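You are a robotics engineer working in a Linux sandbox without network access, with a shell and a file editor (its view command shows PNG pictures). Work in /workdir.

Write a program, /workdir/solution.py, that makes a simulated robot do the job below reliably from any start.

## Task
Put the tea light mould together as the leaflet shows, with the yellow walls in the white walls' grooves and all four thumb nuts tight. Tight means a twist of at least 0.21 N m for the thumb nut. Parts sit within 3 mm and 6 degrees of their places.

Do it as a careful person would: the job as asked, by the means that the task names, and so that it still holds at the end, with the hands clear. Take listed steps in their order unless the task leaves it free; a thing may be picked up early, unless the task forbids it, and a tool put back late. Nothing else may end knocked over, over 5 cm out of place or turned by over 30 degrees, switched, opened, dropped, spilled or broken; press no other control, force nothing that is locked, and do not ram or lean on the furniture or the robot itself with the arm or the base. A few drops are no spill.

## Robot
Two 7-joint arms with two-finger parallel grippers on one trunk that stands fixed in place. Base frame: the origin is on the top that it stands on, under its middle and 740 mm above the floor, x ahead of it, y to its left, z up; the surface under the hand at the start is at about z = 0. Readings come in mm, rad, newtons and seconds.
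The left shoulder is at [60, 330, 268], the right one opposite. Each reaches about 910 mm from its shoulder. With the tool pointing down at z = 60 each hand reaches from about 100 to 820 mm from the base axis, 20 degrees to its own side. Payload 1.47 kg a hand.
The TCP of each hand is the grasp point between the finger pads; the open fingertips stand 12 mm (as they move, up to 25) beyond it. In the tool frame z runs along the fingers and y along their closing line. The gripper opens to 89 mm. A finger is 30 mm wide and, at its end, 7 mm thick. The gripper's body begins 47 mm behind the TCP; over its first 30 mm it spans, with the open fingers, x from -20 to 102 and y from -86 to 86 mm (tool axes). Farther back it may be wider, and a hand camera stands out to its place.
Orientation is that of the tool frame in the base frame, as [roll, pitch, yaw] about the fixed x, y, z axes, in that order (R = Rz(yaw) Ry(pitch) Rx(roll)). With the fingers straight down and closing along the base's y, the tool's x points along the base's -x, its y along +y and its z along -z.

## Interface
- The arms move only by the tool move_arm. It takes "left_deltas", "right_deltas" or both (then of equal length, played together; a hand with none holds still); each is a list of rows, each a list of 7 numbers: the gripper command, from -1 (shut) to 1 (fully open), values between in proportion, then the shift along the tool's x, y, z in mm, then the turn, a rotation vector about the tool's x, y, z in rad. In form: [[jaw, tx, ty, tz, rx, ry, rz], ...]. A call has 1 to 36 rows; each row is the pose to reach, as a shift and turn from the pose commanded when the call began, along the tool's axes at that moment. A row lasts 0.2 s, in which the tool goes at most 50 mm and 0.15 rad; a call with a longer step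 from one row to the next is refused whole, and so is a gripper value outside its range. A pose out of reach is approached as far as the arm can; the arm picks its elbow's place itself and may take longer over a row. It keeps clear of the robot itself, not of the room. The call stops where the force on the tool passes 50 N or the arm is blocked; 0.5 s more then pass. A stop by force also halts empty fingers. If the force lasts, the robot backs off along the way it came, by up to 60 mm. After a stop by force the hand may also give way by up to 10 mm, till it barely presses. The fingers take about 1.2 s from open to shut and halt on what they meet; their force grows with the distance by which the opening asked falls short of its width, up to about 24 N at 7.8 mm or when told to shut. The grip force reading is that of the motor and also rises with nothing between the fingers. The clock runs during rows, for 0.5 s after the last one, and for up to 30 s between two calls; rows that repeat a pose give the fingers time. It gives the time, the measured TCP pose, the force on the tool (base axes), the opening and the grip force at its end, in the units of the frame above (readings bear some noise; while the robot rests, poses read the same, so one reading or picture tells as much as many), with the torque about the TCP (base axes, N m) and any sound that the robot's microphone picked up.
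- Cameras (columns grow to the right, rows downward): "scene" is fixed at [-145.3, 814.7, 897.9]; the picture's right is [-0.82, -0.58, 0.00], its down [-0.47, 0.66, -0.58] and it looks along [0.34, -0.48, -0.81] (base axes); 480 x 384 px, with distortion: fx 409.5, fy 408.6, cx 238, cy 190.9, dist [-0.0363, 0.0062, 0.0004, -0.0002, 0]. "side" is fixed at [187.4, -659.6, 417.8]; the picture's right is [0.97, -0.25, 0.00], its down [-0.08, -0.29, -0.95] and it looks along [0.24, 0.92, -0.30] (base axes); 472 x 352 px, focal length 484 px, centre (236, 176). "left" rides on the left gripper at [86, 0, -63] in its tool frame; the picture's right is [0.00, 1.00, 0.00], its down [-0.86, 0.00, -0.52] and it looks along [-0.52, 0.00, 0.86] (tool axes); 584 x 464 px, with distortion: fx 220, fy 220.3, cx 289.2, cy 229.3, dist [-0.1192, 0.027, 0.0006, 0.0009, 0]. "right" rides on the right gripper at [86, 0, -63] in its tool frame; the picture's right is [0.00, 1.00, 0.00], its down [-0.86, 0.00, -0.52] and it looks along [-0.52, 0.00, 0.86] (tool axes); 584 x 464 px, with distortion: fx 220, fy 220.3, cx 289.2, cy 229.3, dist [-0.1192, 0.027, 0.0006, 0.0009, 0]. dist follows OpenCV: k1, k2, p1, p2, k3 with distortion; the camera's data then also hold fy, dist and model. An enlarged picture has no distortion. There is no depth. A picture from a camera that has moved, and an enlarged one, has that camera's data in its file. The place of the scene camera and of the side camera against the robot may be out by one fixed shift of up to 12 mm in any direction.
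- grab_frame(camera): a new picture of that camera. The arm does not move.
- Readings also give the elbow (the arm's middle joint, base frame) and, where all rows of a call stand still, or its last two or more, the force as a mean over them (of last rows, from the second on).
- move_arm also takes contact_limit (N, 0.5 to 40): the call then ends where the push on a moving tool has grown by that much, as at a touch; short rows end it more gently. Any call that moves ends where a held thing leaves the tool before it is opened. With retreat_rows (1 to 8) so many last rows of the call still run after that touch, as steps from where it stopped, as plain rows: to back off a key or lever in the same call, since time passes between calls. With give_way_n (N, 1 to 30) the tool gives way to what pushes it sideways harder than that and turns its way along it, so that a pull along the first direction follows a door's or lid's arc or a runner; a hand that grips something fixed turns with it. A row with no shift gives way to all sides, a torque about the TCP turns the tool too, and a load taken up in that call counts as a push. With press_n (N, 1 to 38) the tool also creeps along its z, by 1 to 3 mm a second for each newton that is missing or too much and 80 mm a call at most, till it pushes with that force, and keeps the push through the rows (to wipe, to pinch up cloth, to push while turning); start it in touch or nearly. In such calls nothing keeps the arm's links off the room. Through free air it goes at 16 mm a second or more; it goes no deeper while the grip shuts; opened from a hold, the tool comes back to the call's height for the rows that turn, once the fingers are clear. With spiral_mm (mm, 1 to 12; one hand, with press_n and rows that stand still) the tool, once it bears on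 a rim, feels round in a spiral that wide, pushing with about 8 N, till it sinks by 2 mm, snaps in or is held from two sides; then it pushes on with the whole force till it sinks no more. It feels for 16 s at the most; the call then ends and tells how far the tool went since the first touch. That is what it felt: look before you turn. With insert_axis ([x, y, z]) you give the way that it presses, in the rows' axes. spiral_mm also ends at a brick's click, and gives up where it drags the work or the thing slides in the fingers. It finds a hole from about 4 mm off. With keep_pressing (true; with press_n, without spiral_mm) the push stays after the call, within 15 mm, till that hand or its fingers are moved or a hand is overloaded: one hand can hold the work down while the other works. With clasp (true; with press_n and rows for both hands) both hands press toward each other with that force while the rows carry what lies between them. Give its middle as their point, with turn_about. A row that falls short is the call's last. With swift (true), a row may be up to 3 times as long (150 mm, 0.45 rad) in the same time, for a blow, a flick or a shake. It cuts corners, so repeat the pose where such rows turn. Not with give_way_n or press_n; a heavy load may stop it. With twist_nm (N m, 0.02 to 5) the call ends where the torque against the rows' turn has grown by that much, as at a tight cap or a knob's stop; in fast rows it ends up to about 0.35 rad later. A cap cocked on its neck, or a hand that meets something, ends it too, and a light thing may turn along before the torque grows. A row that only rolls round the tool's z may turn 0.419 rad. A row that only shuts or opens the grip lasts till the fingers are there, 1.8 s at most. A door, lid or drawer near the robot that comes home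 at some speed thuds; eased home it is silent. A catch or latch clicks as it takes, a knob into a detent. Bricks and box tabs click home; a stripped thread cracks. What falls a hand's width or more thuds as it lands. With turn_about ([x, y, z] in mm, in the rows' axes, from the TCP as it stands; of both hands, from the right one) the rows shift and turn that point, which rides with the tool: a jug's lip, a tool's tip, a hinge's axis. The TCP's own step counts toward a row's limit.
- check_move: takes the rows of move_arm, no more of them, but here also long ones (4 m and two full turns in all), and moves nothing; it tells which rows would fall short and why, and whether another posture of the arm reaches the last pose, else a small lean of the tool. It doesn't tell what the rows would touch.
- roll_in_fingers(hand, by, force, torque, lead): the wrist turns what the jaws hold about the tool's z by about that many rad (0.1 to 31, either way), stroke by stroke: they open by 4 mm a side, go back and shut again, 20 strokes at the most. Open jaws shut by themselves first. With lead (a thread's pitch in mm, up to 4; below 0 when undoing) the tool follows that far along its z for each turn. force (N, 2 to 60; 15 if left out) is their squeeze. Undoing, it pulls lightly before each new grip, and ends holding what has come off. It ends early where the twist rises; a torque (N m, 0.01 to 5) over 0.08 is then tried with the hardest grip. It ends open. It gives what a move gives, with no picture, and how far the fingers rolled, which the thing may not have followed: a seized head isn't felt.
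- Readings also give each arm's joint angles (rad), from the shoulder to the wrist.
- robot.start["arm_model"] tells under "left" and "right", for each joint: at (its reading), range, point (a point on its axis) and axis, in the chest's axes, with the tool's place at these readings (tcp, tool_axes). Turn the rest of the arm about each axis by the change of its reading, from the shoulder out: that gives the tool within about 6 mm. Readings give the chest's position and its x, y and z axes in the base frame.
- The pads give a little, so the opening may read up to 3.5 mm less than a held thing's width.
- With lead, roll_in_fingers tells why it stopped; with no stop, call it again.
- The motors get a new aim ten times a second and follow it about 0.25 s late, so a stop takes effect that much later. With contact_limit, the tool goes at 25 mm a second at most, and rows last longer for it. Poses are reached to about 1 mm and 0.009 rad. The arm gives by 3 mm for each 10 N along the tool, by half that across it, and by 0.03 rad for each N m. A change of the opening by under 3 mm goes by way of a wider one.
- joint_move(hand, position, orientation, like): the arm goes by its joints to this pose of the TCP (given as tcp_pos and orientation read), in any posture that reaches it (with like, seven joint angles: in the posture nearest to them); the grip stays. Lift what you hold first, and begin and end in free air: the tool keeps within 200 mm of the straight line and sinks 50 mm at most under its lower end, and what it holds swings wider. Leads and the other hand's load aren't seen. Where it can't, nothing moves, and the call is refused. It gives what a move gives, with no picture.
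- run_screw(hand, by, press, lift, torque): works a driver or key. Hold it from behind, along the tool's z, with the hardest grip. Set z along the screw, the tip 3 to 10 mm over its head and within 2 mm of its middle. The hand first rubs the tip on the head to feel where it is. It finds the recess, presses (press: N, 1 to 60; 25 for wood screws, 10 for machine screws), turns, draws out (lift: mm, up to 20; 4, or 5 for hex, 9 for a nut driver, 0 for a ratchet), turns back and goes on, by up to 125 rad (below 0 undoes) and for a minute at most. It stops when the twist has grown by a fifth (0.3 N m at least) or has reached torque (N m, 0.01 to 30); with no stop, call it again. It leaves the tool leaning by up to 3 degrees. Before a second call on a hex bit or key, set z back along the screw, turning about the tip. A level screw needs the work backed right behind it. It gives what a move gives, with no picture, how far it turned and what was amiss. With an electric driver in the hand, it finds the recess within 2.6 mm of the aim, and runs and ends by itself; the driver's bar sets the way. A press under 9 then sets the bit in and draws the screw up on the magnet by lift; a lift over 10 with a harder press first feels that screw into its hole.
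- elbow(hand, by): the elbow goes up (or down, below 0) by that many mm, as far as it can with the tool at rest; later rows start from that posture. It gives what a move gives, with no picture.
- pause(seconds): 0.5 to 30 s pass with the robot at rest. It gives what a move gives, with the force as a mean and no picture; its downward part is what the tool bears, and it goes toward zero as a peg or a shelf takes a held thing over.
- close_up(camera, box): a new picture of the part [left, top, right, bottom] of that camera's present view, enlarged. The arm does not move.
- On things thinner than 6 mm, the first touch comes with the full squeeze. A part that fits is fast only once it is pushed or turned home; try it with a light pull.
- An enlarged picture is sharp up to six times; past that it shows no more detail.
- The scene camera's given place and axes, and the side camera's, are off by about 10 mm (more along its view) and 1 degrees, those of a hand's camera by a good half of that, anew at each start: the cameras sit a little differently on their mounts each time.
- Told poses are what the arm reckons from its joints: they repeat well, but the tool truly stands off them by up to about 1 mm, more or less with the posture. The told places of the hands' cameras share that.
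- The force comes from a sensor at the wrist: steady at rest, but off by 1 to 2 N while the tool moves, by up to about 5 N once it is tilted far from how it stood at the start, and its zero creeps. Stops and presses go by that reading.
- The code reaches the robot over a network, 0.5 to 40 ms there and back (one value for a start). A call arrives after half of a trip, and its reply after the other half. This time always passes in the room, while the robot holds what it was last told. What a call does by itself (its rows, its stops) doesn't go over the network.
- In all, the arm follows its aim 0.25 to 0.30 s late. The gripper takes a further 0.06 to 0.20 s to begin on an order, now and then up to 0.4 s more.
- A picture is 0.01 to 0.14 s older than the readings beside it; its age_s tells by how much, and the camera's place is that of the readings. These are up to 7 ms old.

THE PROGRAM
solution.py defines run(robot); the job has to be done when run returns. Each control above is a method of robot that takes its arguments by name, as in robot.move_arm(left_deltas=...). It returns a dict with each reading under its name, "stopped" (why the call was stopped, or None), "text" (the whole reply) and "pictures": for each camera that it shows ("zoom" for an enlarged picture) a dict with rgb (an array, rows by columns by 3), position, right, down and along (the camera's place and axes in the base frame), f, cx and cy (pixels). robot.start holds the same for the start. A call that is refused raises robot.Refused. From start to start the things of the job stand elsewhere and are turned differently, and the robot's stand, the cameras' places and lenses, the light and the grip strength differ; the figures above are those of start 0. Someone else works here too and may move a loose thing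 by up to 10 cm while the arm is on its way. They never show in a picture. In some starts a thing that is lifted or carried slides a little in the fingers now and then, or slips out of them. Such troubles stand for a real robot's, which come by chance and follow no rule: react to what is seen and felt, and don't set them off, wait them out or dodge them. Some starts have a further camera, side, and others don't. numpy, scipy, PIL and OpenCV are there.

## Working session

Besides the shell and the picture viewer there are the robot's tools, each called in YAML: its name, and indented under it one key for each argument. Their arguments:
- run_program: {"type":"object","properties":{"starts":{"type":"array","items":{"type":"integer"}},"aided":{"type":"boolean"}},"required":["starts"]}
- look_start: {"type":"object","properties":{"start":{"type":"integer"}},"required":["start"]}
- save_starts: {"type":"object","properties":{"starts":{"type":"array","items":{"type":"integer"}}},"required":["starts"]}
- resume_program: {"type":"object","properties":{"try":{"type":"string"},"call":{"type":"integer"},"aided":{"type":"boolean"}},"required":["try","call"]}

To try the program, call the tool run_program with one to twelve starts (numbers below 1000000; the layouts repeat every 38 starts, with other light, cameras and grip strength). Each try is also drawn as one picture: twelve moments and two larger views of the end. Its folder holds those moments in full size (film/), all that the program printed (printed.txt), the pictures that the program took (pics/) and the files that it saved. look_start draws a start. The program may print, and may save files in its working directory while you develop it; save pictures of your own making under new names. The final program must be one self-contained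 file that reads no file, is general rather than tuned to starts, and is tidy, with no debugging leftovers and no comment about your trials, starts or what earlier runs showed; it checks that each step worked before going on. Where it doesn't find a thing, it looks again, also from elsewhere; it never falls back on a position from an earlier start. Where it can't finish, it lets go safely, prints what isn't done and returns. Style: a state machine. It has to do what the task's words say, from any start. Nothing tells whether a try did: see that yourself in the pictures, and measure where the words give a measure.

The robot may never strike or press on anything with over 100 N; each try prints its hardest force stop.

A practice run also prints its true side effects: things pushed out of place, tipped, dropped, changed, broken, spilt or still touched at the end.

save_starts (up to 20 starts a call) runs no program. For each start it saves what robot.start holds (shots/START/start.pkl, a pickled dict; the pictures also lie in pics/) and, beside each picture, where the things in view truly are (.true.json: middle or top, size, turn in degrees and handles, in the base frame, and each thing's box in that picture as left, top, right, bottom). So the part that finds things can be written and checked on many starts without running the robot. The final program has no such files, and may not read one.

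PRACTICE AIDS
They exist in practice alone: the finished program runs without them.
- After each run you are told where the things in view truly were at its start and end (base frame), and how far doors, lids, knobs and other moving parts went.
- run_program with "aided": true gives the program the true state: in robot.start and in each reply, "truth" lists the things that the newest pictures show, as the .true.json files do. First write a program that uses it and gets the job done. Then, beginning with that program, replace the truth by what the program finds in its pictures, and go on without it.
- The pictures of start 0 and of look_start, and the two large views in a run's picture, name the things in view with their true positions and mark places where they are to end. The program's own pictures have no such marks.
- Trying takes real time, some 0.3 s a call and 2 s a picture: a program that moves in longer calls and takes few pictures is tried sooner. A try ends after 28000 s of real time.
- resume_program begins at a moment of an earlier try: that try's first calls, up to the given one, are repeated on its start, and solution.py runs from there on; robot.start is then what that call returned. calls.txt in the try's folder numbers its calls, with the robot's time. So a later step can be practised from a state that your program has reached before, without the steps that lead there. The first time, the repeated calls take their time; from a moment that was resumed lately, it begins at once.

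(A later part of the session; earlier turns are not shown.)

```bash
cd /workdir && wc -l src/*.py && cat src/0_head.py src/a_geometry.py src/b_parts.py
```

```text
    21 src/0_head.py
   237 src/a_geometry.py
   161 src/b_parts.py
   442 src/c_vision.py
   254 src/d_world.py
   196 src/e_hand.py
   294 src/f_plan.py
   492 src/g_job.py
  2097 total
"""Puts the tea light mould together: cores, long walls, short walls, clamp bars, thumb nuts.

The hand cameras find everything by fitting models of the parts to edges in the pictures.  A state
machine takes one part at a time from the table to its seat and checks each step by sight and feel.
Lengths are in millimetres, angles in radians.
"""

import functools
import itertools
import math

import cv2
import numpy as np
from scipy.spatial import ConvexHull
from scipy.spatial.transform import Rotation

# What a surface looks like.  HOLE marks the rim of a hole, which is darker inside.
BLUE, PINK, YELLOW, PALE, DARK, METAL, NOT_TABLE, HOLE = range(8)
COLOURED = (BLUE, PINK, YELLOW, PALE)       # without bare metal, whose glints make false edges


# ----------------------------------------------------------------------------
# Rigid transforms (4 x 4 matrices, millimetres)
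# ----------------------------------------------------------------------------

X_AXIS, Y_AXIS, UP = np.eye(3)


def frame(rotation=None, origin=(0, 0, 0)):
    pose = np.eye(4)
    if rotation is not None:
        pose[:3, :3] = rotation
    pose[:3, 3] = origin
    return pose


def shift(x=0.0, y=0.0, z=0.0):
    return frame(None, (x, y, z))


def upright(x, y, z, yaw=0.0):
    c, s = math.cos(yaw), math.sin(yaw)
    return frame([[c, -s, 0], [s, c, 0], [0, 0, 1]], (x, y, z))


def nudge(step):
    """The transform of a shift (step[:3]) and a rotation vector (step[3:6])."""
    return frame(cv2.Rodrigues(np.asarray(step[3:6], float))[0], step[:3])


def turned(axis, angle):
    return frame(cv2.Rodrigues(axis * angle)[0])


def inverse(pose):
    return frame(pose[:3, :3].T, -pose[:3, :3].T @ pose[:3, 3])


def apply(pose, points):
    return np.asarray(points, float) @ pose[:3, :3].T + pose[:3, 3]


def turn_of(pose):
    return Rotation.from_matrix(pose[:3, :3]).as_rotvec()


def angle_between(a, b):
    return float(np.linalg.norm(turn_of(inverse(a) @ b)))


def tilted(pose, old, new):
    """The pose turned about its own origin, the short way, so that direction `old` becomes `new`."""
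    axis = np.cross(old, new)
    sine = np.linalg.norm(axis)
    turn = turned(axis / sine if sine > 1e-9 else Y_AXIS, math.atan2(sine, old @ new))
    return frame((turn @ pose)[:3, :3], pose[:3, 3])


def raised(pose, by):
    return shift(z=by) @ pose


def yaw_of(pose):
    return math.atan2(pose[1, 0], pose[0, 0])


def wrap(angle, period=2 * math.pi):
    return (angle + period / 2) % period - period / 2


def unit(vectors):
    return vectors / np.maximum(np.linalg.norm(vectors, axis=-1, keepdims=True), 1e-12)


def gap(a, b):
    """Horizontal distance between two poses."""
    return float(np.linalg.norm(a[:2, 3] - b[:2, 3]))


# ----------------------------------------------------------------------------
# Shapes: convex solids that hide things, and the edges that a camera can see
# ----------------------------------------------------------------------------


def rectangle(length, width):
    return np.array([[1, -1], [1, 1], [-1, 1], [-1, -1]]) * (length / 2, width / 2)


def polygon(radius, sides, centre=(0, 0), phase=0.0):
    angles = phase + np.arange(sides) * 2 * math.pi / sides
    return np.c_[np.cos(angles), np.sin(angles)] * radius + centre


class Shape:
    """Edge samples carry the normals of the two faces that meet there and the tint of the solid."""

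    def __init__(self, *tints):
        self.tints = tints          # those for which the whole shape can be mistaken
        self.solids = []
        self.corners = np.zeros((0, 3))
        self._samples = []
        self._hulls = []

    def edge(self, a, b, face1, face2, tint, step, bevel=0.0, outline_only=False):
        a, b = np.asarray(a, float), np.asarray(b, float)
        count = max(1, int(round(np.linalg.norm(b - a) / step)))
        for part in (np.arange(count) + 0.5) / count:
            self._samples.append([*(a + (b - a) * part), *unit(b - a), *face1, *face2,
                                  tint, bevel, outline_only])

    def solid(self, points):
        points = np.asarray(points, float)
        self._hulls.append(ConvexHull(points))
        self.solids.append(np.unique(self._hulls[-1].equations.round(5), axis=0))
        self.corners = np.vstack([self.corners, points])
        return self

    def post(self, centre, radius, low, high):
        return self.solid([[*p, z] for p in polygon(radius * 1.03, 12, centre) for z in (low, high)])

    def block(self, x, y, z):
        return self.solid(list(itertools.product(x, y, z)))

    def prism(self, outline, low, high, tint, step=4.0, bevel=0.0, smooth=False):
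        """An upright prism; with a bevel, the outline and heights are those of its inner core."""
        outline = np.asarray(outline, float)
        ahead = np.roll(outline, -1, axis=0)
        along = unit(ahead - outline)
        sides = np.c_[along[:, 1], -along[:, 0], np.zeros(len(outline))]
        for i, (a, b) in enumerate(zip(outline, ahead)):
            self.edge([*a, high], [*b, high], UP, sides[i], tint, step, bevel)
            self.edge([*a, low], [*b, low], -UP, sides[i], tint, step, bevel)
            if np.cross(sides[i - 1], sides[i])[2] > 0:
                self.edge([*a, low], [*a, high], sides[i - 1], sides[i], tint, step, bevel, smooth)
        outer = outline + bevel * (sides + np.roll(sides, 1, axis=0))[:, :2]
        return self.solid([[*p, z] for p in outer for z in (low - bevel, high + bevel)])

    def hole(self, centre, radius, height, facing=1):
        for way in polygon(1.0, 16):
            point, along = np.r_[centre + radius * way, height], np.array([-way[1], way[0], 0])
            self.edge(point - 0.01 * along, point + 0.01 * along, facing * UP, np.r_[-way, 0], HOLE, 1.0)
        return self

    def add(self, other, pose):
        for hull in other._hulls:
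            self.solid(apply(pose, hull.points))
        vectors = other.samples[:, :12].reshape(-1, 4, 3) @ pose[:3, :3].T
        vectors[:, 0] += pose[:3, 3]
        self._samples += np.c_[vectors.reshape(-1, 12), other.samples[:, 12:]].tolist()
        return self

    def bottom(self, pose):
        return apply(pose, self.corners)[:, 2].min()

    def samples(self):
        return np.array(self._samples, float)

    def skin(self):
        """Points along the edges of the solids, for measuring clearances."""
        points = [self.corners]
        for hull in self._hulls:
            for face, beside in enumerate(hull.neighbors):
                for k, other in enumerate(beside):
                    if other > face and hull.equations[face, :3] @ hull.equations[other, :3] < 0.999:
                        a, b = hull.points[np.delete(hull.simplices[face], k)]
                        points.append(np.linspace(a, b, 2 + int(np.linalg.norm(b - a) / 7))[1:-1])
        return np.vstack(points)

    def ball(self):
        middle = (self.corners.min(axis=0) + self.corners.max(axis=0)) / 2
        return middle, np.linalg.norm(self.corners - middle, axis=1).max()

    def first_hit(self, pose, eye, points, margin=0.0):
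        """At what fraction of the way from the eye to each point the shape is met; 1 where it is not."""
        back = inverse(pose)
        start, rays = apply(back, eye), apply(back, points) - apply(back, eye)
        middle, radius = self.ball
        near = np.linalg.norm(np.cross(unit(rays), middle - start), axis=1) < radius + 2 * abs(margin)
        rays, hits = rays[near], np.ones(len(rays))
        for planes in self.solids if len(rays) else ():
            room = margin - planes[:, 3] - planes[:, :3] @ start
            rate = rays @ planes[:, :3].T
            with np.errstate(divide="ignore", invalid="ignore"):
                crossing = room / rate
            enter = np.maximum(np.where(rate < 0, crossing, 0.0).max(axis=1), 0.0)
            leave = np.where(rate >= 0, crossing, 1.0).min(axis=1)
            hits[near] = np.minimum(hits[near], np.where(enter < leave, enter, 1.0))
        return hits

    def hides(self, pose, eye, points, margin=0.0):
        return self.first_hit(pose, eye, points, margin) < 1

    def depth(self, pose, points):
        """Roughly how far each point is outside the shape (negative inside)."""
        local = apply(inverse(pose), points)
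        return np.min([(local @ p[:, :3].T + p[:, 3]).max(axis=1) for p in self.solids], axis=0)

    def visible_edges(self, pose, eye, others=()):
        """Edge points, tangents and outward normals (own frame), tints, and which are outlines."""
        table = self.samples
        own_eye = apply(inverse(pose), eye)
        sight = unit(own_eye - table[:, 0:3])
        front1 = np.sum(sight * table[:, 6:9], axis=1)
        front2 = np.sum(sight * table[:, 9:12], axis=1)
        outline = (front1 > 0) != (front2 > 0)
        crease = (front1 > 0.08) & (front2 > 0.08) & (table[:, 14] == 0)
        rim = table[:, 12] == HOLE
        keep = np.where(rim, front1 > 0.2, outline | crease)
        table, sight, outline, rim = table[keep], sight[keep], outline[keep], rim[keep]
        middle = unit(table[:, 6:9] + table[:, 9:12])
        across = unit(np.cross(table[:, 3:6], sight))
        across *= np.where(np.sum(across * middle, axis=1) < 0, -1.0, 1.0)[:, None]
        outward = np.where(rim[:, None], table[:, 9:12], np.where(outline[:, None], across, middle))
        points = table[:, 0:3] + outward * table[:, 13:14]
        clear = np.where(rim[:, None], table[:, 6:9], outward) * (0.3 + 0.5 * table[:, 13:14])
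        seen = ~self.hides(np.eye(4), own_eye, points + clear)
        for shape, place, margin in others:
            seen &= ~shape.hides(place, eye, apply(pose, points), margin)
        tints = table[:, 12].astype(int)
        return points[seen], table[seen, 3:6], outward[seen], tints[seen], (outline | rim)[seen]


def separation(shape, pose, other, place, enough):
    """A lower bound on the distance between two shapes, worked out only up to `enough`."""
    nearest = enough
    for (one, at), (two, to) in itertools.permutations([(shape, pose), (other, place)]):
        middle, radius = two.ball
        if np.linalg.norm(apply(to, middle) - apply(at, one.ball[0])) > radius + one.ball[1] + enough:
            break
        points = apply(inverse(to) @ at, one.skin)
        inside = (points > two.corners.min(axis=0) - enough) & (points < two.corners.max(axis=0) + enough)
        points = points[inside.all(axis=1)]
        if len(points):
            nearest = min(nearest, two.depth(np.eye(4), points).min())
    return nearest


# ----------------------------------------------------------------------------
# The kit, the other things on the table, and the gripper
# ----------------------------------------------------------------------------

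PLATE_TOP, MAT_TOP, PIN_TOP, STUD_TOP = 14.0, 20.0, 27.0, 77.0
STUD_X, STUD_Y, PIN_X, GROOVE_X = 92.0, 38.0, 34.0, 77.0
WALL_TOP = MAT_TOP + 40.0
BAR_TOP = WALL_TOP + 8.0
STUDS = [(i * STUD_X, j * STUD_Y) for i, j in ((1, 1), (-1, -1), (1, -1), (-1, 1))]
REST_TOP = 12.0


def plate_shape():
    shape = Shape().prism(rectangle(248.4, 138.4), 0.8, PLATE_TOP - 0.8, METAL, 6.0, bevel=0.8)
    shape.prism(rectangle(231.0, 111.0), PLATE_TOP + 0.5, MAT_TOP - 0.5, BLUE, 4.0, bevel=0.5)
    for stud in STUDS:
        shape.prism(polygon(2.85, 20, stud), MAT_TOP, STUD_TOP - 0.7, METAL, 5.0, smooth=True)
    for side in (1, -1):
        shape.post((side * PIN_X, 0), 3.0, MAT_TOP, PIN_TOP)
    return shape


def core_shape():
    shape = Shape(PINK).prism(polygon(19.5, 40), -9, 9, PINK, 3.0, bevel=0.5, smooth=True)
    return shape.hole((0, 0), 3.3, -9.5, -1)


def long_wall_shape():
    """The grooves are on the +y side."""
    outline = [(110, -10), (110, 10)]
    for x in (GROOVE_X, -GROOVE_X):
        outline += [(x + 6.8, 10), (x + 6.8, 5.2), (x - 6.8, 5.2), (x - 6.8, 10)]
    shape = Shape(PALE, METAL).prism(outline + [(-110, 10), (-110, -10)], -20, 20, PALE, 4.0)
    for x, side in itertools.product((STUD_X, -STUD_X), (1, -1)):
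        shape.hole((x, 0), 3.7, 20 * side, side)
    return shape


def short_wall_shape():
    return Shape(YELLOW).prism(rectangle(62.6, 9.6), -18.8, 18.8, YELLOW, 2.5, bevel=1.2)


def bar_shape():
    shape = Shape(METAL, PALE).prism(rectangle(104, 36), -4, 4, METAL, 3.0)
    for x, side in itertools.product((STUD_Y, -STUD_Y), (1, -1)):
        shape.hole((x, 0), 3.7, 4 * side, side)
    return shape


def nut_shape():
    """A knob on a narrow brass hub."""
    shape = Shape(DARK).prism(polygon(13.7, 36), -3.5, 7.5, DARK, 3.0, smooth=True).post((0, 0), 7, -7.5, -3.5)
    return shape.hole((0, 0), 3.1, 7.5)


def leaflet_shape():
    """A board that leans away along +x from its foot at x = 0."""
    shape, top = Shape(PALE, METAL, DARK, YELLOW), np.array([160.0, 0, 265])
    front = unit(np.array([-265.0, 0, 160]))
    shape.edge((0, -210, 0), (0, 210, 0), front, -UP, PALE, 10.0)
    for side in (1, -1):
        shape.edge((0, 210 * side, 0), top + (0, 210 * side, 0), front, (0, side, 0), PALE, 10.0)
    return shape.solid([(x, y, z) for x, z in ((0, 0), (160, 265), (193, 0)) for y in (210, -210)])


class Mark:
    """A feature that tells which way round a part is: its points differ in colour from plain ones."""

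    def __init__(self, points, plain, facing, channels):
        self.points, self.plain = np.array(points, float), np.array(plain, float)
        self.facing, self.channels = facing, channels


def ring(radius, height, count=8):
    return np.c_[polygon(radius, count), np.full(count, height)]


GROOVE_MARKS = [Mark([(x + dx, 7.6, 20 * side) for dx in (-3, 0, 3)], [(x + dx, 7.6, 20 * side) for dx in (-13, 14, -18)],
                     side * UP, (2, 2, 1)) for x in (GROOVE_X, -GROOVE_X) for side in (1, -1)]
HOLE_MARKS = [Mark(ring(1.0, -9.5, 4), ring(9.0, -9.5), -UP, (0, 0, 1))]
HUB_MARKS = [Mark(ring(5.3, -7.5), ring(11.5, -3.5), -UP, (0, 1, 0))] + [
    Mark([7 * way - 5.5 * UP], [13.7 * way + 2 * UP], way, (0, 1, 0)) for way in ring(1, 0)]


class Kind:
    """A kind of part.  Its frame is at its middle, z up, and the fingers close along its y to seat it."""

    def __init__(self, name, shape, size, seats, entry, tip_height, symmetry, marks=()):
        self.name, self.shape, self.tint, self.seats = name, shape, shape.tints[0], seats
        self.size = np.array(size, float)
        self.length, self.width, self.height = size
        self.entry = entry              # height at which its underside first meets the mould
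        self.tip_height = tip_height    # of the fingertips over its underside
        self.round = symmetry is None
        self.turns = np.arange(24) * math.pi / 12 if self.round else symmetry   # about z, leaving it the same
        self.marks = marks
        self.edges = shape.samples[shape.samples[:, 12] == self.tint]
        body = shift(z=self.edges[:, 2].mean())
        self.flip = body @ turned(Y_AXIS if self.round else UP, math.pi) @ inverse(body)    # only marks show it

    @property
    def outline(self):
        return polygon(self.width / 2, 16) if self.round else rectangle(self.length, self.width)

    def regrips(self, up):
        """How often a part that lies with this direction of its own upward has to be turned to stand right."""
        axis = np.abs(up).argmax()
        if axis == 2:
            return 2 if self.round and up[2] < 0 else 0
        return 2 if axis == 1 and self.length > FULL_OPENING else 1


PLATE = plate_shape()
CORE = Kind("mould core", core_shape(), (40, 40, 19), [upright(s * PIN_X, 0, MAT_TOP + 9.5) for s in (1, -1)],
            PIN_TOP, 3.5, None, HOLE_MARKS)
LONG_WALL = Kind("long wall", long_wall_shape(), (220, 20, 40),
                 [upright(0, -STUD_Y, MAT_TOP + 20), upright(0, STUD_Y, MAT_TOP + 20, math.pi)],
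                 STUD_TOP, 21.0, (0,), GROOVE_MARKS)
SHORT_WALL = Kind("short wall", short_wall_shape(), (65, 12, 40),
                  [upright(s * GROOVE_X, 0, MAT_TOP + 20, math.pi / 2) for s in (1, -1)], WALL_TOP, 21.0, (0, math.pi))
BAR = Kind("clamp bar", bar_shape(), (104, 36, 8),
           [upright(s * STUD_X, 0, WALL_TOP + 4, math.pi / 2) for s in (1, -1)], STUD_TOP, 1.5, (0, math.pi))
NUT = Kind("thumb nut", nut_shape(), (27.4, 27.4, 15), [upright(x, y, BAR_TOP + 7.5) for x, y in STUDS],
           STUD_TOP, 3.5, None, HUB_MARKS)
LEAFLET_ORDER = (CORE, LONG_WALL, SHORT_WALL, BAR, NUT)

LEAFLET = leaflet_shape()
CLOCK = Shape(DARK, PALE, METAL).prism(polygon(110, 48), 40, 52, NOT_TABLE, 15.0, smooth=True).post((0, 0), 71, 0, 40)
BAR_REST = (Shape(YELLOW, PINK).block((17, 27), (-60, 60), (0, REST_TOP)).block((-27, -17), (-60, 60), (0, REST_TOP))
            .block((-17, 17), (-5, 5), (0, 5)))
ARM_BASE = (Shape(PALE, METAL).post((0, 0), 65, 0, 12).post((0, 0), 49, 0, 160).post((0, 0), 85, 160, 340)
            .block((-110, 0), (-35, 35), (0, 60)))
TRUNK = (Shape(DARK, PALE, METAL).post((0, 0), 52, 0, 75).block((-115, 68), (-30, 30), (70, 105))
         .solid([(x + dx, y, z) for x, z in ((0, 100), (-110, 760)) for dx in (-25, 25) for y in (-25, 25)]))

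FULL_OPENING = 89.0
WRIST_BACK, WRIST_OFFSET = 247.0, 76.0


def fingertip(opening):
    """How far the fingertips stand beyond the TCP; they swing out on links as they close."""
    return math.sqrt(54.7 ** 2 - (opening / 2 - 9) ** 2) - 29.7


@functools.lru_cache(maxsize=None)
def gripper(opening, with_camera=True):
    shape, half, tip = Shape(), opening / 2, fingertip(opening)
    for s in (1, -1):
        shape.block((-15.3, 15.3), (s * half, s * (half + 7.5)), (tip - 39, tip))
        shape.block((-9.5, 9.5), (s * half, s * (half + 14)), (tip - 40, tip - 9))
        shape.block((-14, 14), (s * min(half, 25), s * (half + 18)), (-47, tip - 36))
        links = ((half + 5, tip - 40), (half + 18, tip - 40), (min(half + 49, 88), tip - 58),
                 (min(half + 49, 88), tip - 76), (45, -85))
        shape.solid([(x, s * y, z) for x in (-8, 8) for y, z in links])
    shape.solid([(s * x, y, z) for s in (1, -1) for x, z in ((24, -43), (34, -140)) for y in (-50, 50)])
    if with_camera:
        shape.block((-52, -25), (-18, 18), (-108, -68)).block((60, 106), (-24, 24), (-95, -52))
        shape.post((0, 0), 50, -300, -140)
    return shape
```

```bash
cd /workdir && cat src/c_vision.py src/d_world.py
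```

```text
# ----------------------------------------------------------------------------
# Pictures
# ----------------------------------------------------------------------------

def ramp(values, low, high):
    return np.clip((values - low) / (high - low), 0, 1)


def log_colour(rgb):
    """Redness, blueness (both against green) and brightness; exposure changes only the last."""
    logs = np.log(rgb + 6.0)
    return np.dstack([logs[..., 0] - logs[..., 1], logs[..., 2] - logs[..., 1], logs.mean(axis=2)])


def table_colour(rgb):
    colour = log_colour(cv2.GaussianBlur(rgb.astype(np.float32), (0, 0), 1.5)).reshape(-1, 3)
    green = (colour[:, 0] < -0.08) & (colour[:, 1] < -0.08) & (colour[:, 1] > -0.45)
    return np.median(colour[green] if green.any() else colour, axis=0)


def camera_pose(picture):
    axes = np.column_stack([picture["right"], picture["down"], picture["along"]])
    return frame(Rotation.from_matrix(axes).as_matrix(), picture["position"])


class Lens:
    def __init__(self, picture):
        self.size = np.array(picture["rgb"].shape[1::-1])
        self.focal = np.array([picture["f"], picture.get("fy", picture["f"])])
        self.centre = np.array([picture["cx"], picture["cy"]]) - 0.5
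        self.distortion = picture.get("dist")

    def pixels(self, points):
        """Where points of the camera frame appear."""
        flat = points[..., :2] / np.maximum(points[..., 2:], 1.0)
        if self.distortion is not None:
            k1, k2, p1, p2, _ = self.distortion
            x, y = flat[..., 0], flat[..., 1]
            r2 = x * x + y * y
            radial = 1 + k1 * r2 + k2 * r2 * r2
            flat = np.stack([x * radial + 2 * p1 * x * y + p2 * (r2 + 2 * x * x),
                             y * radial + p1 * (r2 + 2 * y * y) + 2 * p2 * x * y], axis=-1)
        return flat * self.focal + self.centre

    def rays(self, stride):
        """Directions in the camera frame, with z = 1, through a grid of pixels."""
        pixels = np.dstack(np.meshgrid(*(np.arange(0.0, n, stride) for n in self.size)))
        rays = np.dstack([(pixels - self.centre) / self.focal, np.ones(pixels.shape[:2])])
        for _ in range(8):
            rays[..., :2] -= 0.7 * (self.pixels(rays) - pixels) / self.focal
        return rays

    def shows(self, points, border=2):
        pixels = self.pixels(points)
        return (points[..., 2] > 20) & ((pixels > border) & (pixels < self.size - 1 - border)).all(axis=-1)


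def sample(image, pixels):
    pixels = np.clip(pixels, -1e4, 1e4).astype(np.float32)
    return cv2.remap(image, pixels[..., 0], pixels[..., 1], cv2.INTER_LINEAR, borderMode=cv2.BORDER_REPLICATE)


class View(Lens):
    """A picture from a hand's camera, with the pose and opening of that hand."""

    def __init__(self, picture, hand):
        super().__init__(picture)
        self.hand = hand
        self.tool = frame(camera_pose(picture)[:3, :3] @ hand.told_mount[:3, :3].T, hand.tool[:3, 3])
        self.fingers = gripper(round(hand.opening), False)
        self.rgb = cv2.GaussianBlur(picture["rgb"].astype(np.float32), (0, 0), 0.7)
        self._tints = {}

    @property
    def camera(self):
        return self.tool @ self.hand.mount

    def blockers(self, things, margin=1.5):
        return [(self.fingers, self.tool, 2.0 if self.hand.calibrated else 7.0)] + [(*t, margin) for t in things]

    def sees(self, points, things):
        camera = self.camera
        seen = self.shows(apply(inverse(camera), points))
        for shape, pose, margin in self.blockers(things):
            seen[seen] = ~shape.hides(pose, camera[:3, 3], points[seen], margin)
        return seen

    def background(self, things, tint, stride, far=1500.0):
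        """Small pictures of the known things: their depth, and where they could be taken for the tint."""
        camera, rays = self.camera, self.rays(stride)
        ends = apply(camera, far * rays.reshape(-1, 3))
        depth, alike = np.ones(len(ends)), np.zeros(len(ends), bool)
        for shape, pose, margin in self.blockers(things, 1.0):
            hits = shape.first_hit(pose, camera[:3, 3], ends, margin)
            alike = np.where(hits < depth, tint in shape.tints, alike)
            depth = np.minimum(depth, hits)
        return far * depth.reshape(rays.shape[:2]), alike.reshape(rays.shape[:2])

    def values(self, image, points):
        return sample(image, self.pixels(apply(inverse(self.camera), points))[None])[0]

    def colour(self):
        return (log_colour(cv2.GaussianBlur(self.rgb, (0, 0), 0.6)) - self.hand.table_colour).astype(np.float32)

    def tint(self, which):
        """How well each pixel agrees with the tint, from 0 to 1."""
        if which not in self._tints:
            red, blue, light = cv2.split(self.colour)
            grey = ramp(red, 0.05, 0.12) * ramp(red, 0.42, 0.32) * ramp(blue, -0.08, 0.0) * ramp(blue, 0.42, 0.3)
            self._tints[which] = {
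                BLUE: lambda: ramp(blue, 0.25, 0.42) * ramp(red, 0.25, 0.1),
                PINK: lambda: ramp(red, 0.36, 0.56) * ramp(blue, 0.0, 0.2),
                YELLOW: lambda: 0.6 * ramp(blue, -0.05, -0.25) * ramp(red, 0.12, 0.24) + 0.4 * ramp(blue, -0.3, -0.6),
                PALE: lambda: grey * ramp(light, -0.5, -0.1),
                METAL: lambda: grey * ramp(light, -0.7, -0.3),
                DARK: lambda: (np.maximum(grey, ramp(light, -0.8, -1.1) * ramp(np.abs(blue), 0.35, 0.22))
                               * (0.65 * ramp(light, 0.45, 0.15) + 0.35 * ramp(light, 0.0, -0.35))),
                NOT_TABLE: lambda: np.maximum(ramp(np.hypot(red, blue), 0.1, 0.2), ramp(light, 0.55, 0.8)),
                HOLE: lambda: light * 3,
            }[which]().astype(np.float32)
        return self._tints[which]


# ----------------------------------------------------------------------------
# Fitting a shape to the edges in pictures
# ----------------------------------------------------------------------------

class EdgeMatches:
    """For each visible edge point of a shape, the few likeliest picture edges across it."""

    def __init__(self, view, shape, camera, pose, things, reach, only):
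        points, tangents, outward, tints, outline = shape.visible_edges(
            pose, camera[:3, 3], view.blockers(things))
        seen_as = inverse(camera) @ pose
        keep = view.shows(apply(seen_as, points), 4)
        if only is not None:
            keep &= np.isin(tints, only) & outline
        self.view, self.points, self.count = view, points[keep], int(keep.sum())
        if not self.count:
            return
        tints, self.outline = tints[keep], outline[keep]
        self.tints = tints
        self.pixels = view.pixels(apply(seen_as, self.points))
        along = unit(view.pixels(apply(seen_as, self.points + 0.1 * tangents[keep])) - self.pixels)
        self.across = np.c_[along[:, 1], -along[:, 0]]
        outside = view.pixels(apply(seen_as, self.points + 0.1 * outward[keep])) - self.pixels
        self.across *= np.where(np.sum(self.across * outside, axis=1) < 0, -1, 1)[:, None]
        self.scale = view.focal[0] / apply(seen_as, self.points)[:, 2]
        self._find_edges(along, tints, reach)

    def _find_edges(self, along, tints, reach, choices=4, flank=3):
        span = int(min(reach * self.scale.max(), 120)) + flank + 3
        steps = np.arange(-span, span + 1.0)
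        grid = self.pixels[:, None] + steps[None, :, None] * self.across[:, None]
        slides = [k * along[:, None] for k in (-2, -1, 0, 1, 2)]
        profile = np.mean([sample(self.view.rgb, grid + slide) for slide in slides], axis=0)
        slope = np.linalg.norm(np.gradient(profile, axis=1), axis=2)
        contrast = slope / (profile.mean(axis=2) + 25)
        tinted = np.zeros(slope.shape)
        for tint in set(tints):
            tinted[tints == tint] = sample(self.view.tint(tint), grid[tints == tint])
        inner, outer = np.roll(tinted, flank, axis=1), np.roll(tinted, -flank, axis=1)
        agrees = np.where(self.outline[:, None], np.maximum(inner - outer, 0.45 * np.minimum(inner, outer)),
                          0.7 * np.minimum(inner, outer))
        agrees = np.where((tints == HOLE)[:, None], inner - outer, agrees)
        before, after = np.roll(slope, 1, axis=1), np.roll(slope, -1, axis=1)
        usable = (slope > before) & (slope >= after) & (abs(steps) <= span - flank)
        usable &= ((grid > 1) & (grid < self.view.size - 2)).all(axis=2)
        weight = usable * (0.08 + 0.92 * np.clip(agrees, 0, 1)) * contrast ** 2 / (contrast ** 2 + 0.022 ** 2)
        where = steps + 0.5 * (before - after) / np.minimum(before - 2 * slope + after, -1e-6)
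        best = np.argsort(-weight, axis=1)[:, :choices]
        self.weights = np.take_along_axis(weight, best, axis=1)
        self.offsets = np.take_along_axis(where, best, axis=1) / self.scale[:, None]

    def moved(self, camera, pose):
        """How far each point has moved across its edge under other poses, in mm."""
        pixels = self.view.pixels(apply(inverse(camera) @ pose, self.points))
        return np.sum((pixels - self.pixels) * self.across, axis=1) / self.scale


class Fit:
    """Finds the parameters with which `model(parameters, view)` -> (camera, pose) explains the edges.

    `spread` is how far each parameter is expected to be off, and `reach` how far (mm) an edge may be.
    """

    def __init__(self, views, shape, model, spread, reach, things=(), only=None, explore=True):
        self.spread = np.asarray(spread, float)
        self.parameters = np.zeros(len(spread))
        self.support, self.score, self.merit, self.count = 0.0, 0.0, 0.0, 0
        for stage in range(3):
            self.matches = [EdgeMatches(v, shape, *model(self.parameters, v), things, reach, only) for v in views]
            self.matches = [m for m in self.matches if m.count]
            if sum(m.count for m in self.matches) < 10:
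                return
            self._improve(model, reach, explore and stage < 2 and reach > 1.5)
            reach = max(reach / 3, 1.0)

    def _improve(self, model, reach, explore):
        offsets = np.vstack([m.offsets for m in self.matches])
        weights = np.vstack([m.weights for m in self.matches])
        finest = np.maximum(0.3, 0.7 / np.concatenate([m.scale for m in self.matches]))[:, None]
        probes = np.diag(self.spread) * 0.01
        slopes = np.array([np.concatenate([m.moved(*model(self.parameters + probe, m.view)) for m in self.matches])
                           for probe in probes]).T / 0.01
        start, step = self.parameters / self.spread, np.zeros(len(self.spread))

        def agreement(steps, width):
            misses = offsets - (steps @ slopes.T)[..., None]
            return weights * np.exp(-0.5 * (misses / np.maximum(width, finest)) ** 2), misses

        widths = [reach / 2, reach / 3, reach / 5, reach / 8]
        if explore:
            rng = np.random.default_rng(0)
            size = min(1.0, reach / np.abs(slopes).mean(axis=0).max() / 2)
            for shrink in (1.0, 0.5, 0.25):
                trials = step + size * shrink * np.vstack([0 * step, rng.normal(size=(300, len(step)))])
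                scores = agreement(trials, reach * shrink / 5)[0].max(axis=2).mean(axis=1)
                step = trials[np.argmax(scores - 0.004 * np.sum((start + trials) ** 2, axis=1))]
            widths = [reach / 10]
        rows = np.arange(len(offsets))
        for width in 2 * widths[:1] + widths + 4 * [0.0]:
            fits, misses = agreement(step, width)
            best = fits.argmax(axis=1)
            trust = fits[rows, best] / (1.5 * finest[:, 0]) ** 2
            normal = slopes.T @ (slopes * trust[:, None]) + np.eye(len(step))
            step = step + np.linalg.solve(normal, slopes.T @ (trust * misses[rows, best]) - start - step)
        self.parameters = self.parameters + step * self.spread
        found = agreement(step, 1.7 * finest)[0].max(axis=1)
        telling = np.concatenate([m.outline for m in self.matches])
        self.count, self.score = int(telling.sum()), float(found.mean())
        self.support = float(np.mean(found[telling] > 0.15)) if self.count else 0.0
        self.merit = self.score * math.sqrt(self.count)


def fit_pose(views, shape, pose, spread, reach, things=(), axes=None, only=None):
    """Refines a pose; `spread` is for shifts and turns about `axes` (the base's if left out)."""
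    pivot = frame(None if axes is None else axes[:3, :3], pose[:3, 3])
    rest = inverse(pivot) @ pose
    fit = Fit(views, shape, lambda x, view: (view.camera, pivot @ nudge(x) @ rest), spread, reach, things, only)
    fit.pose = pivot @ nudge(fit.parameters) @ rest
    return fit


def tint_share(views, kind, pose, things):
    """How much of the part's middle shows its tint, and how much of it is in sight at all."""
    middle = kind.edges[:, :3].mean(axis=0)
    inner = kind.edges[::max(1, len(kind.edges) // 40), :3] - middle
    points = apply(pose, middle + np.vstack([0.8 * inner, 0.6 * inner]))
    shares, sight = [], 0.0
    for view in views:
        seen = view.sees(points, things)
        if seen.any():
            shares.append(view.values(view.tint(kind.tint), points[seen]))
            sight = max(sight, seen.mean())
    return (float(np.concatenate(shares).mean()), sight) if shares else (0.0, 0.0)


def lies_flipped(views, kind, pose, things):
    """Whether the marks show the part to be the other way round."""
    verdict = 0.0
    for view, mark, (sign, place) in itertools.product(views, kind.marks, ((-1, pose), (1, pose @ kind.flip))):
        eye, count = view.camera[:3, 3], len(mark.points)
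        points = apply(place, np.vstack([mark.points, mark.plain]))
        sight = eye - points[0]
        square_on = unit(sight) @ place[:3, :3] @ mark.facing
        seen = view.sees(points, things) & ~kind.shape.hides(place, eye, points, -0.8)
        if square_on > 0.25 and seen[:count].mean() > 0.6 and seen[count:].mean() > 0.4:
            colours = view.values(view.colour, points)
            contrast = np.abs(colours[:count][seen[:count]].mean(axis=0)
                              - np.median(colours[count:][seen[count:]], axis=0)) @ mark.channels
            verdict += sign * (contrast - 0.2) * square_on * view.focal[0] / np.linalg.norm(sight)
    return verdict > 0


# ----------------------------------------------------------------------------
# Searching the table for a flat outline at a known height
# ----------------------------------------------------------------------------

NO_EDGE = (0.3, 0.0, 0.3)       # the edge tensor that is assumed where no camera sees the table


class Pattern:
    """Points that should show a tint, points that should not, and edge points with their normals."""

    def __init__(self, tint, height, inside, outside, edges, normals, yaws):
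        self.tint, self.height, self.yaws = tint, height, yaws
        self.inside, self.outside, self.edges, self.normals = map(np.array, (inside, outside, edges, normals))
< truncated lines 292-404 >
... outward, edges[:, :3] + 4.5 * outward

        def rate(turns, places):
            inside, outside = (self.at(points @ turns.transpose(0, 2, 1) + places[:, None]).mean(axis=1)
                               for points in (inner, outer))
            return inside - 0.5 * outside

        count = 40000
        places = self.corner + self.CELL * tinted[rng.integers(len(tinted), size=count)]
        lean = rng.normal(size=(count, 3)) * rng.choice((0.0, 0.15, 0.6), size=(count, 1))
        stances = Rotation.create_group("O")[rng.integers(24, size=count)]
        turns = (Rotation.from_rotvec(rng.uniform(0, 7, (count, 1)) * UP) * Rotation.from_rotvec(lean)
                 * stances).as_matrix()
        for keep, step in zip(np.geomspace(600, 80, 12).astype(int), np.geomspace(6, 0.8, 12)):
            scores = rate(turns, places)
            best = distinct(turns, places, scores, kind, keep, step)
            turns, places = np.repeat(turns[best], 25, axis=0), np.repeat(places[best], 25, axis=0)
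            moves = step * rng.normal(size=(len(places), 6)) * (np.arange(len(places)) % 25 > 0)[:, None]
            turns = turns @ Rotation.from_rotvec(moves[:, 3:] * turn_per_mm(kind)).as_matrix()
            places = places + 0.7 * moves[:, :3]
        scores = rate(turns, places)
        return [frame(turns[i], places[i]) for i in distinct(turns, places, scores, kind, limit, 7) if scores[i] > 0.2]


def turn_per_mm(kind):
    """The turns about the part's own axes that move its corners by a millimetre."""
    return 2 / np.sqrt(kind.size @ kind.size - kind.size ** 2)


def distinct(turns, places, scores, kind, limit, spacing):
    """The indices of the best placings, leaving out those that cover the same space as a better one."""
    order = np.argsort(-scores)[:20 * limit + 2000]
    spans = np.einsum("nij,j,nkj->nik", turns[order], kind.size / 2, turns[order]).reshape(-1, 9)
    keys, chosen = np.c_[places[order], 0.7 * spans], []
    while len(order) and len(chosen) < limit:
        chosen.append(order[0])
        apart = np.linalg.norm(keys - keys[0], axis=1) > spacing
        order, keys = order[apart], keys[apart]
    return chosen


# ----------------------------------------------------------------------------
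# What is where
# ----------------------------------------------------------------------------

TABLE_AREA = ((-80, -720), (760, 900))
LYING = (4, 4, 0.4, 0.002, 0.002, 0.04)
IN_SEAT = (1.5, 1.5, 1.5, 0.02, 0.02, 0.02)


class Part:
    def __init__(self, kind, pose):
        self.kind, self.pose = kind, pose
        self.seat = None        # index into kind.seats, once it is on the mould
        self.on_plate = None    # its pose in the plate's frame there
        self.tight = False      # of a nut

    @property
    def upright(self):
        return self.pose[2, 2] > 0.999

    def lay(self, pose):
        """Sets the pose; a wall or bar is the same either way up."""
        self.pose = pose if self.kind.round or pose[2, 2] > 0 else pose @ turned(Y_AXIS, math.pi)


class World:
    def __init__(self, hands):
        self.robot_parts = [(TRUNK, np.eye(4))] + [(ARM_BASE, shift(*h.shoulder[:2])) for h in hands]
        self.scenery = []
        self.rest = []
        self.plate = None
        self.parts = []
        self.phantoms = []      # (kind, pose) of finds that a closer look did not bear out

    def things(self, *without):
        """Every known shape with its pose, but for the given parts or PLATE."""
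        things = self.robot_parts + self.scenery + self.rest
        if self.plate is not None and PLATE not in without:
            things.append((PLATE, self.plate))
        return things + [(p.kind.shape, p.pose) for p in self.parts if p not in without]

    def clearance(self, movers, without=(), enough=20.0):
        things = self.things(*without)
        return min(separation(*mover, *thing, enough) for mover in movers for thing in things)

    def loose(self, kind=None):
        return [p for p in self.parts if p.seat is None and kind in (None, p.kind)]

    def seated(self, kind=None):
        return [p for p in self.parts if p.seat is not None and kind in (None, p.kind)]

    def open_seats(self, kind):
        taken = [p.seat for p in self.seated(kind)]
        return [i for i in range(len(kind.seats)) if i not in taken]

    def missing(self, kind):
        return len(kind.seats) - sum(p.kind is kind for p in self.parts)

    def forget(self, part):
        if part in self.parts:
            self.parts.remove(part)

    def lies_on_mould(self, part):
        points = apply(inverse(self.plate) @ part.pose, part.kind.shape.skin)
        return (np.abs(points[:, :2]) < (120, 62)).all(axis=1).any()

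    def nearest_views(self, views, pose, count=2):
        views = [v for v in views if v.sees(pose[None, :3, 3] + UP * 60, []).all()] or views
        return sorted(views, key=lambda v: gap(v.camera, pose))[:count]

    # --- the plate and the scenery ---

    def move_plate(self, pose):
        self.plate = pose
        for part in self.seated():
            part.pose = pose @ part.on_plate

    def mould(self):
        """The plate with all that is seated on it, as one shape."""
        shape = Shape().add(PLATE, np.eye(4))
        for part in self.seated():
            shape.add(part.kind.shape, part.on_plate)
        return shape

    def track_plate(self, views, pose, reach, height_spread=0.7):
        """Moves the plate to where the views show it, within reach of the pose; False if they do not."""
        things = self.things(PLATE, *self.seated())
        spread = (reach / 2.5, reach / 2.5, height_spread, 0.003, 0.003, reach / 350)
        if reach > 4:
            pose = fit_pose(views, self.mould(), pose, spread, reach, things, only=COLOURED).pose
        on_it = [(part.kind.shape, pose @ part.on_plate) for part in self.seated()]
        fit = fit_pose(views, PLATE, pose, np.minimum(spread, (1, 1, 0.7, 0.002, 0.002, 0.004)), 2.5, things + on_it)
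        if fit.support < 0.6 or fit.count < 40:
            return False
        self.move_plate(fit.pose)
        return True

    def find_plate(self, views):
        if self.plate is not None and self.track_plate(self.nearest_views(views, self.plate, 4), self.plate, 8):
            return True
        things = self.robot_parts + self.scenery
        pattern = Pattern.of_outline(rectangle(232, 112), BLUE, MAT_TOP)
        poses = TopMap(views, MAT_TOP, BLUE, things, TABLE_AREA, 3.0).matches(pattern, 3, 40)
        if self.seated(LONG_WALL):
            pattern = Pattern.of_outline(LONG_WALL.outline, PALE, WALL_TOP)
            walls = TopMap(views, WALL_TOP, PALE, things, TABLE_AREA).matches(pattern, 6, (60, 12))
            poses += [wall @ shift(y=side * STUD_Y) for wall in walls for side in (1, -1)]
        for pose in poses:
            if self.plate is not None and abs(wrap(yaw_of(pose) - yaw_of(self.plate))) > math.pi / 2:
                pose = pose @ turned(UP, math.pi)
            if self.track_plate(self.nearest_views(views, pose, 1), pose, 10, 8.0):
                self.move_plate(upright(*self.plate[:2, 3], 0, yaw_of(self.plate)))
                return True
        return False

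    def find_scenery(self, views):
        """The standing leaflets and the clock face, which the hands have to keep clear of."""
        self.scenery = []
        foot = np.linspace(-200, 200, 15)
        ends = [(x, y) for x in (-6, 0, 6, 12) for y in (-226, 226)]
        leaflet = Pattern(PALE, 0.0, [(8, y) for y in foot], [(-8, y) for y in foot] + ends,
                          [(0, y) for y in foot], [(-1, 0)] * len(foot), np.arange(-24, 25) * 0.02)
        clock = Pattern.of_outline(polygon(110, 32), NOT_TABLE, 52.0)
        for shape, pattern, spacing in ((LEAFLET, leaflet, (12, 25)), (CLOCK, clock, 30)):
            top = TopMap(views, pattern.height, pattern.tint, self.things(), TABLE_AREA, 3.0)
            fits = [fit_pose(self.nearest_views(views, pose), shape, pose, (6, 12, 1, 0.003, 0.003, 0.015), 20,
                             self.things()) for pose in top.matches(pattern, 14 if shape is LEAFLET else 3, spacing)]
            for fit in sorted(fits, key=lambda f: -f.merit):
                new = all(separation(shape, fit.pose, *thing, 1.0) > 0 for thing in self.scenery)
                if new and fit.support > 0.7 and fit.score > 0.45 and fit.count > 25:
                    self.scenery.append((shape, upright(*fit.pose[:2, 3], 0, yaw_of(fit.pose))))

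    def note_rest(self):
        bars = [p for p in self.loose(BAR) if p.pose[2, 3] > REST_TOP]
        if not self.rest and len(bars) == 2 and gap(bars[0].pose, bars[1].pose) < 100:
            along = bars[1].pose[:2, 3] - bars[0].pose[:2, 3]
            self.rest = [(BAR_REST, upright(*(bars[0].pose[:2, 3] + along / 2), 0, math.atan2(along[0], -along[1])))]

    # --- the parts ---

    def fit_part(self, views, kind, pose, reach, part=None, free=False):
        """The fit of a part near the pose, or None where the pictures do not bear it out.

        Unless it is free, the part keeps its height and tilt.
        """
        things = self.things(part)
        for may_flip in (True, False):
            if free:
                fit = fit_pose(views, kind.shape, pose, 4 * np.r_[1, 1, 1, turn_per_mm(kind)], reach, things, pose)
            else:
                fit = fit_pose(views, kind.shape, pose, LYING, reach, things)
                fit.pose = upright(*fit.pose[:2, 3], pose[2, 3], fit.parameters[5]) @ frame(pose[:3, :3])
            if not (may_flip and fit.support > 0.4 and lies_flipped(views, kind, fit.pose, things)):
                break
            pose = fit.pose @ kind.flip
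            if not free:
                pose = raised(pose, kind.shape.bottom(fit.pose) - kind.shape.bottom(pose))
        share, _ = tint_share(views, kind, fit.pose, things)
        return fit if fit.support >= 0.6 and fit.count >= 14 and share >= 0.6 else None

    def standing_fits(self, views, kind, area):
        """Fits of parts that stand the right way up on the table or the rest."""
        fits = []
        for level in (REST_TOP, 0.0) if kind is BAR else (0.0,):
            pattern = Pattern.of_outline(kind.outline, kind.tint, level + kind.height)
            top = TopMap(views, pattern.height, kind.tint, self.things(), area)
            for pose in top.matches(pattern, self.missing(kind) + 4, (kind.length * 0.6, kind.width * 0.6)):
                fits.append(self.fit_part(self.nearest_views(views, pose), kind,
                                          raised(pose, level + kind.height / 2), 6))
        return [fit for fit in fits if fit]

    def fallen_fits(self, views, kind, spot, hints):
        """Fits of parts that lie in any way; one that is all but level is made so."""
        fits = []
        for pose in hints + TintedSpace(views, kind.tint, self.things(), spot).matches(kind, 8):
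            fit = self.fit_part(views, kind, pose, 6, free=True)
            level = fit and self.fit_part(views, kind, levelled(kind, fit.pose), 3)
            if level and level.score > 0.93 * fit.score:
                level.merit, fit = max(level.merit, 1.05 * fit.merit), level
            fits.append(fit)
        return [fit for fit in fits if fit and fit.support > 0.7]

    def adopt(self, kind, fits):
        """Takes the best of the fits for the missing parts of that kind."""
        for fit in sorted(fits, key=lambda f: -f.merit):
            refuted = sum(k is kind and gap(pose, fit.pose) < 8 for k, pose in self.phantoms) > 1
            inside = self.clearance([(Shape().block(*np.outer(kind.size, (-0.2, 0.2))), fit.pose)], [PLATE]) < -1
            if self.missing(kind) and not refuted and not inside:
                self.parts.append(Part(kind, fit.pose))
                self.parts[-1].lay(fit.pose)
                self.note_seat(self.parts[-1])

    def note_seat(self, part):
        """Counts a part as seated if it lies in an open seat, or a nut if it is on a stud."""
        kind = part.kind
        for seat in self.open_seats(kind):
            for turn in kind.turns:
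                place = kind.seats[seat] @ turned(UP, turn)
                off = inverse(self.plate @ place) @ part.pose
                on_stud = kind is NUT and np.linalg.norm(off[:2, 3]) < 3 and -3 < off[2, 3] < 10 and off[2, 2] > 0.96
                if on_stud or np.linalg.norm(off[:3, 3]) < 2.4 and np.linalg.norm(turn_of(off)) < 0.06 + 0.14 * kind.round:
                    part.seat, part.on_plate = seat, raised(place, off[2, 3] * on_stud)
                    part.pose = self.plate @ part.on_plate
                    return

    def confirm(self, views, part, strict=True):
        """True if the views show the part, False if they show that it is not so, else None.

        Unless strict, a loose part counts as gone only if its tint is gone too.
        """
        things = self.things(part)
        share, sight = tint_share(views, part.kind, part.pose, things)
        if sight < 0.4:
            return None
        if part.seat is None:
            fit = self.fit_part(views, part.kind, part.pose, 9, part)
            if fit:
                part.lay(fit.pose)
                return True
            return False if strict or share < 0.4 else None
        fit = fit_pose(views, part.kind.shape, part.pose, IN_SEAT, 4, things)
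        return bool(share > 0.5 and fit.support > 0.6 and np.linalg.norm(fit.parameters[:3]) < 2.8)

    def find_missing(self, views, spot):
        for kind in LEAFLET_ORDER:
            if self.missing(kind):
                hints = [fit.pose for fit in self.standing_fits(views, kind, (spot[:2, 3] - 260, spot[:2, 3] + 260))]
                if gap(spot, self.plate) < 200:
                    hints += [self.plate @ kind.seats[seat] for seat in self.open_seats(kind)]
                self.adopt(kind, self.fallen_fits(views, kind, spot, hints))

    def take_in(self, views, spot):
        """Brings the surroundings of a spot up to date; returns the places of parts that were gone."""
        self.find_missing(views, spot)
        topmost = max((LEAFLET_ORDER.index(part.kind) for part in self.seated()), default=0)
        exposed = self.loose() + self.seated(LEAFLET_ORDER[topmost])
        gone = [part for part in exposed if gap(part.pose, spot) < 190 and self.confirm(views, part) is False]
        for part in gone:
            self.forget(part)
        if gone:
            self.find_missing(views, spot)
        return [part.pose for part in gone]


def levelled(kind, pose):
    """The nearest pose in which the part rests on a face (or its side), on the table if it is close to it."""
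    up = pose[2, :3]
    axis = np.abs(up).argmax()
    own_up = unit(up * (1, 1, 0)) if kind.round and axis < 2 else np.eye(3)[axis] * np.sign(up[axis])
    pose = tilted(pose, pose[:3, :3] @ own_up, UP)
    bottom = kind.shape.bottom(pose)
    return raised(pose, -bottom) if abs(bottom) < 4 else pose
```

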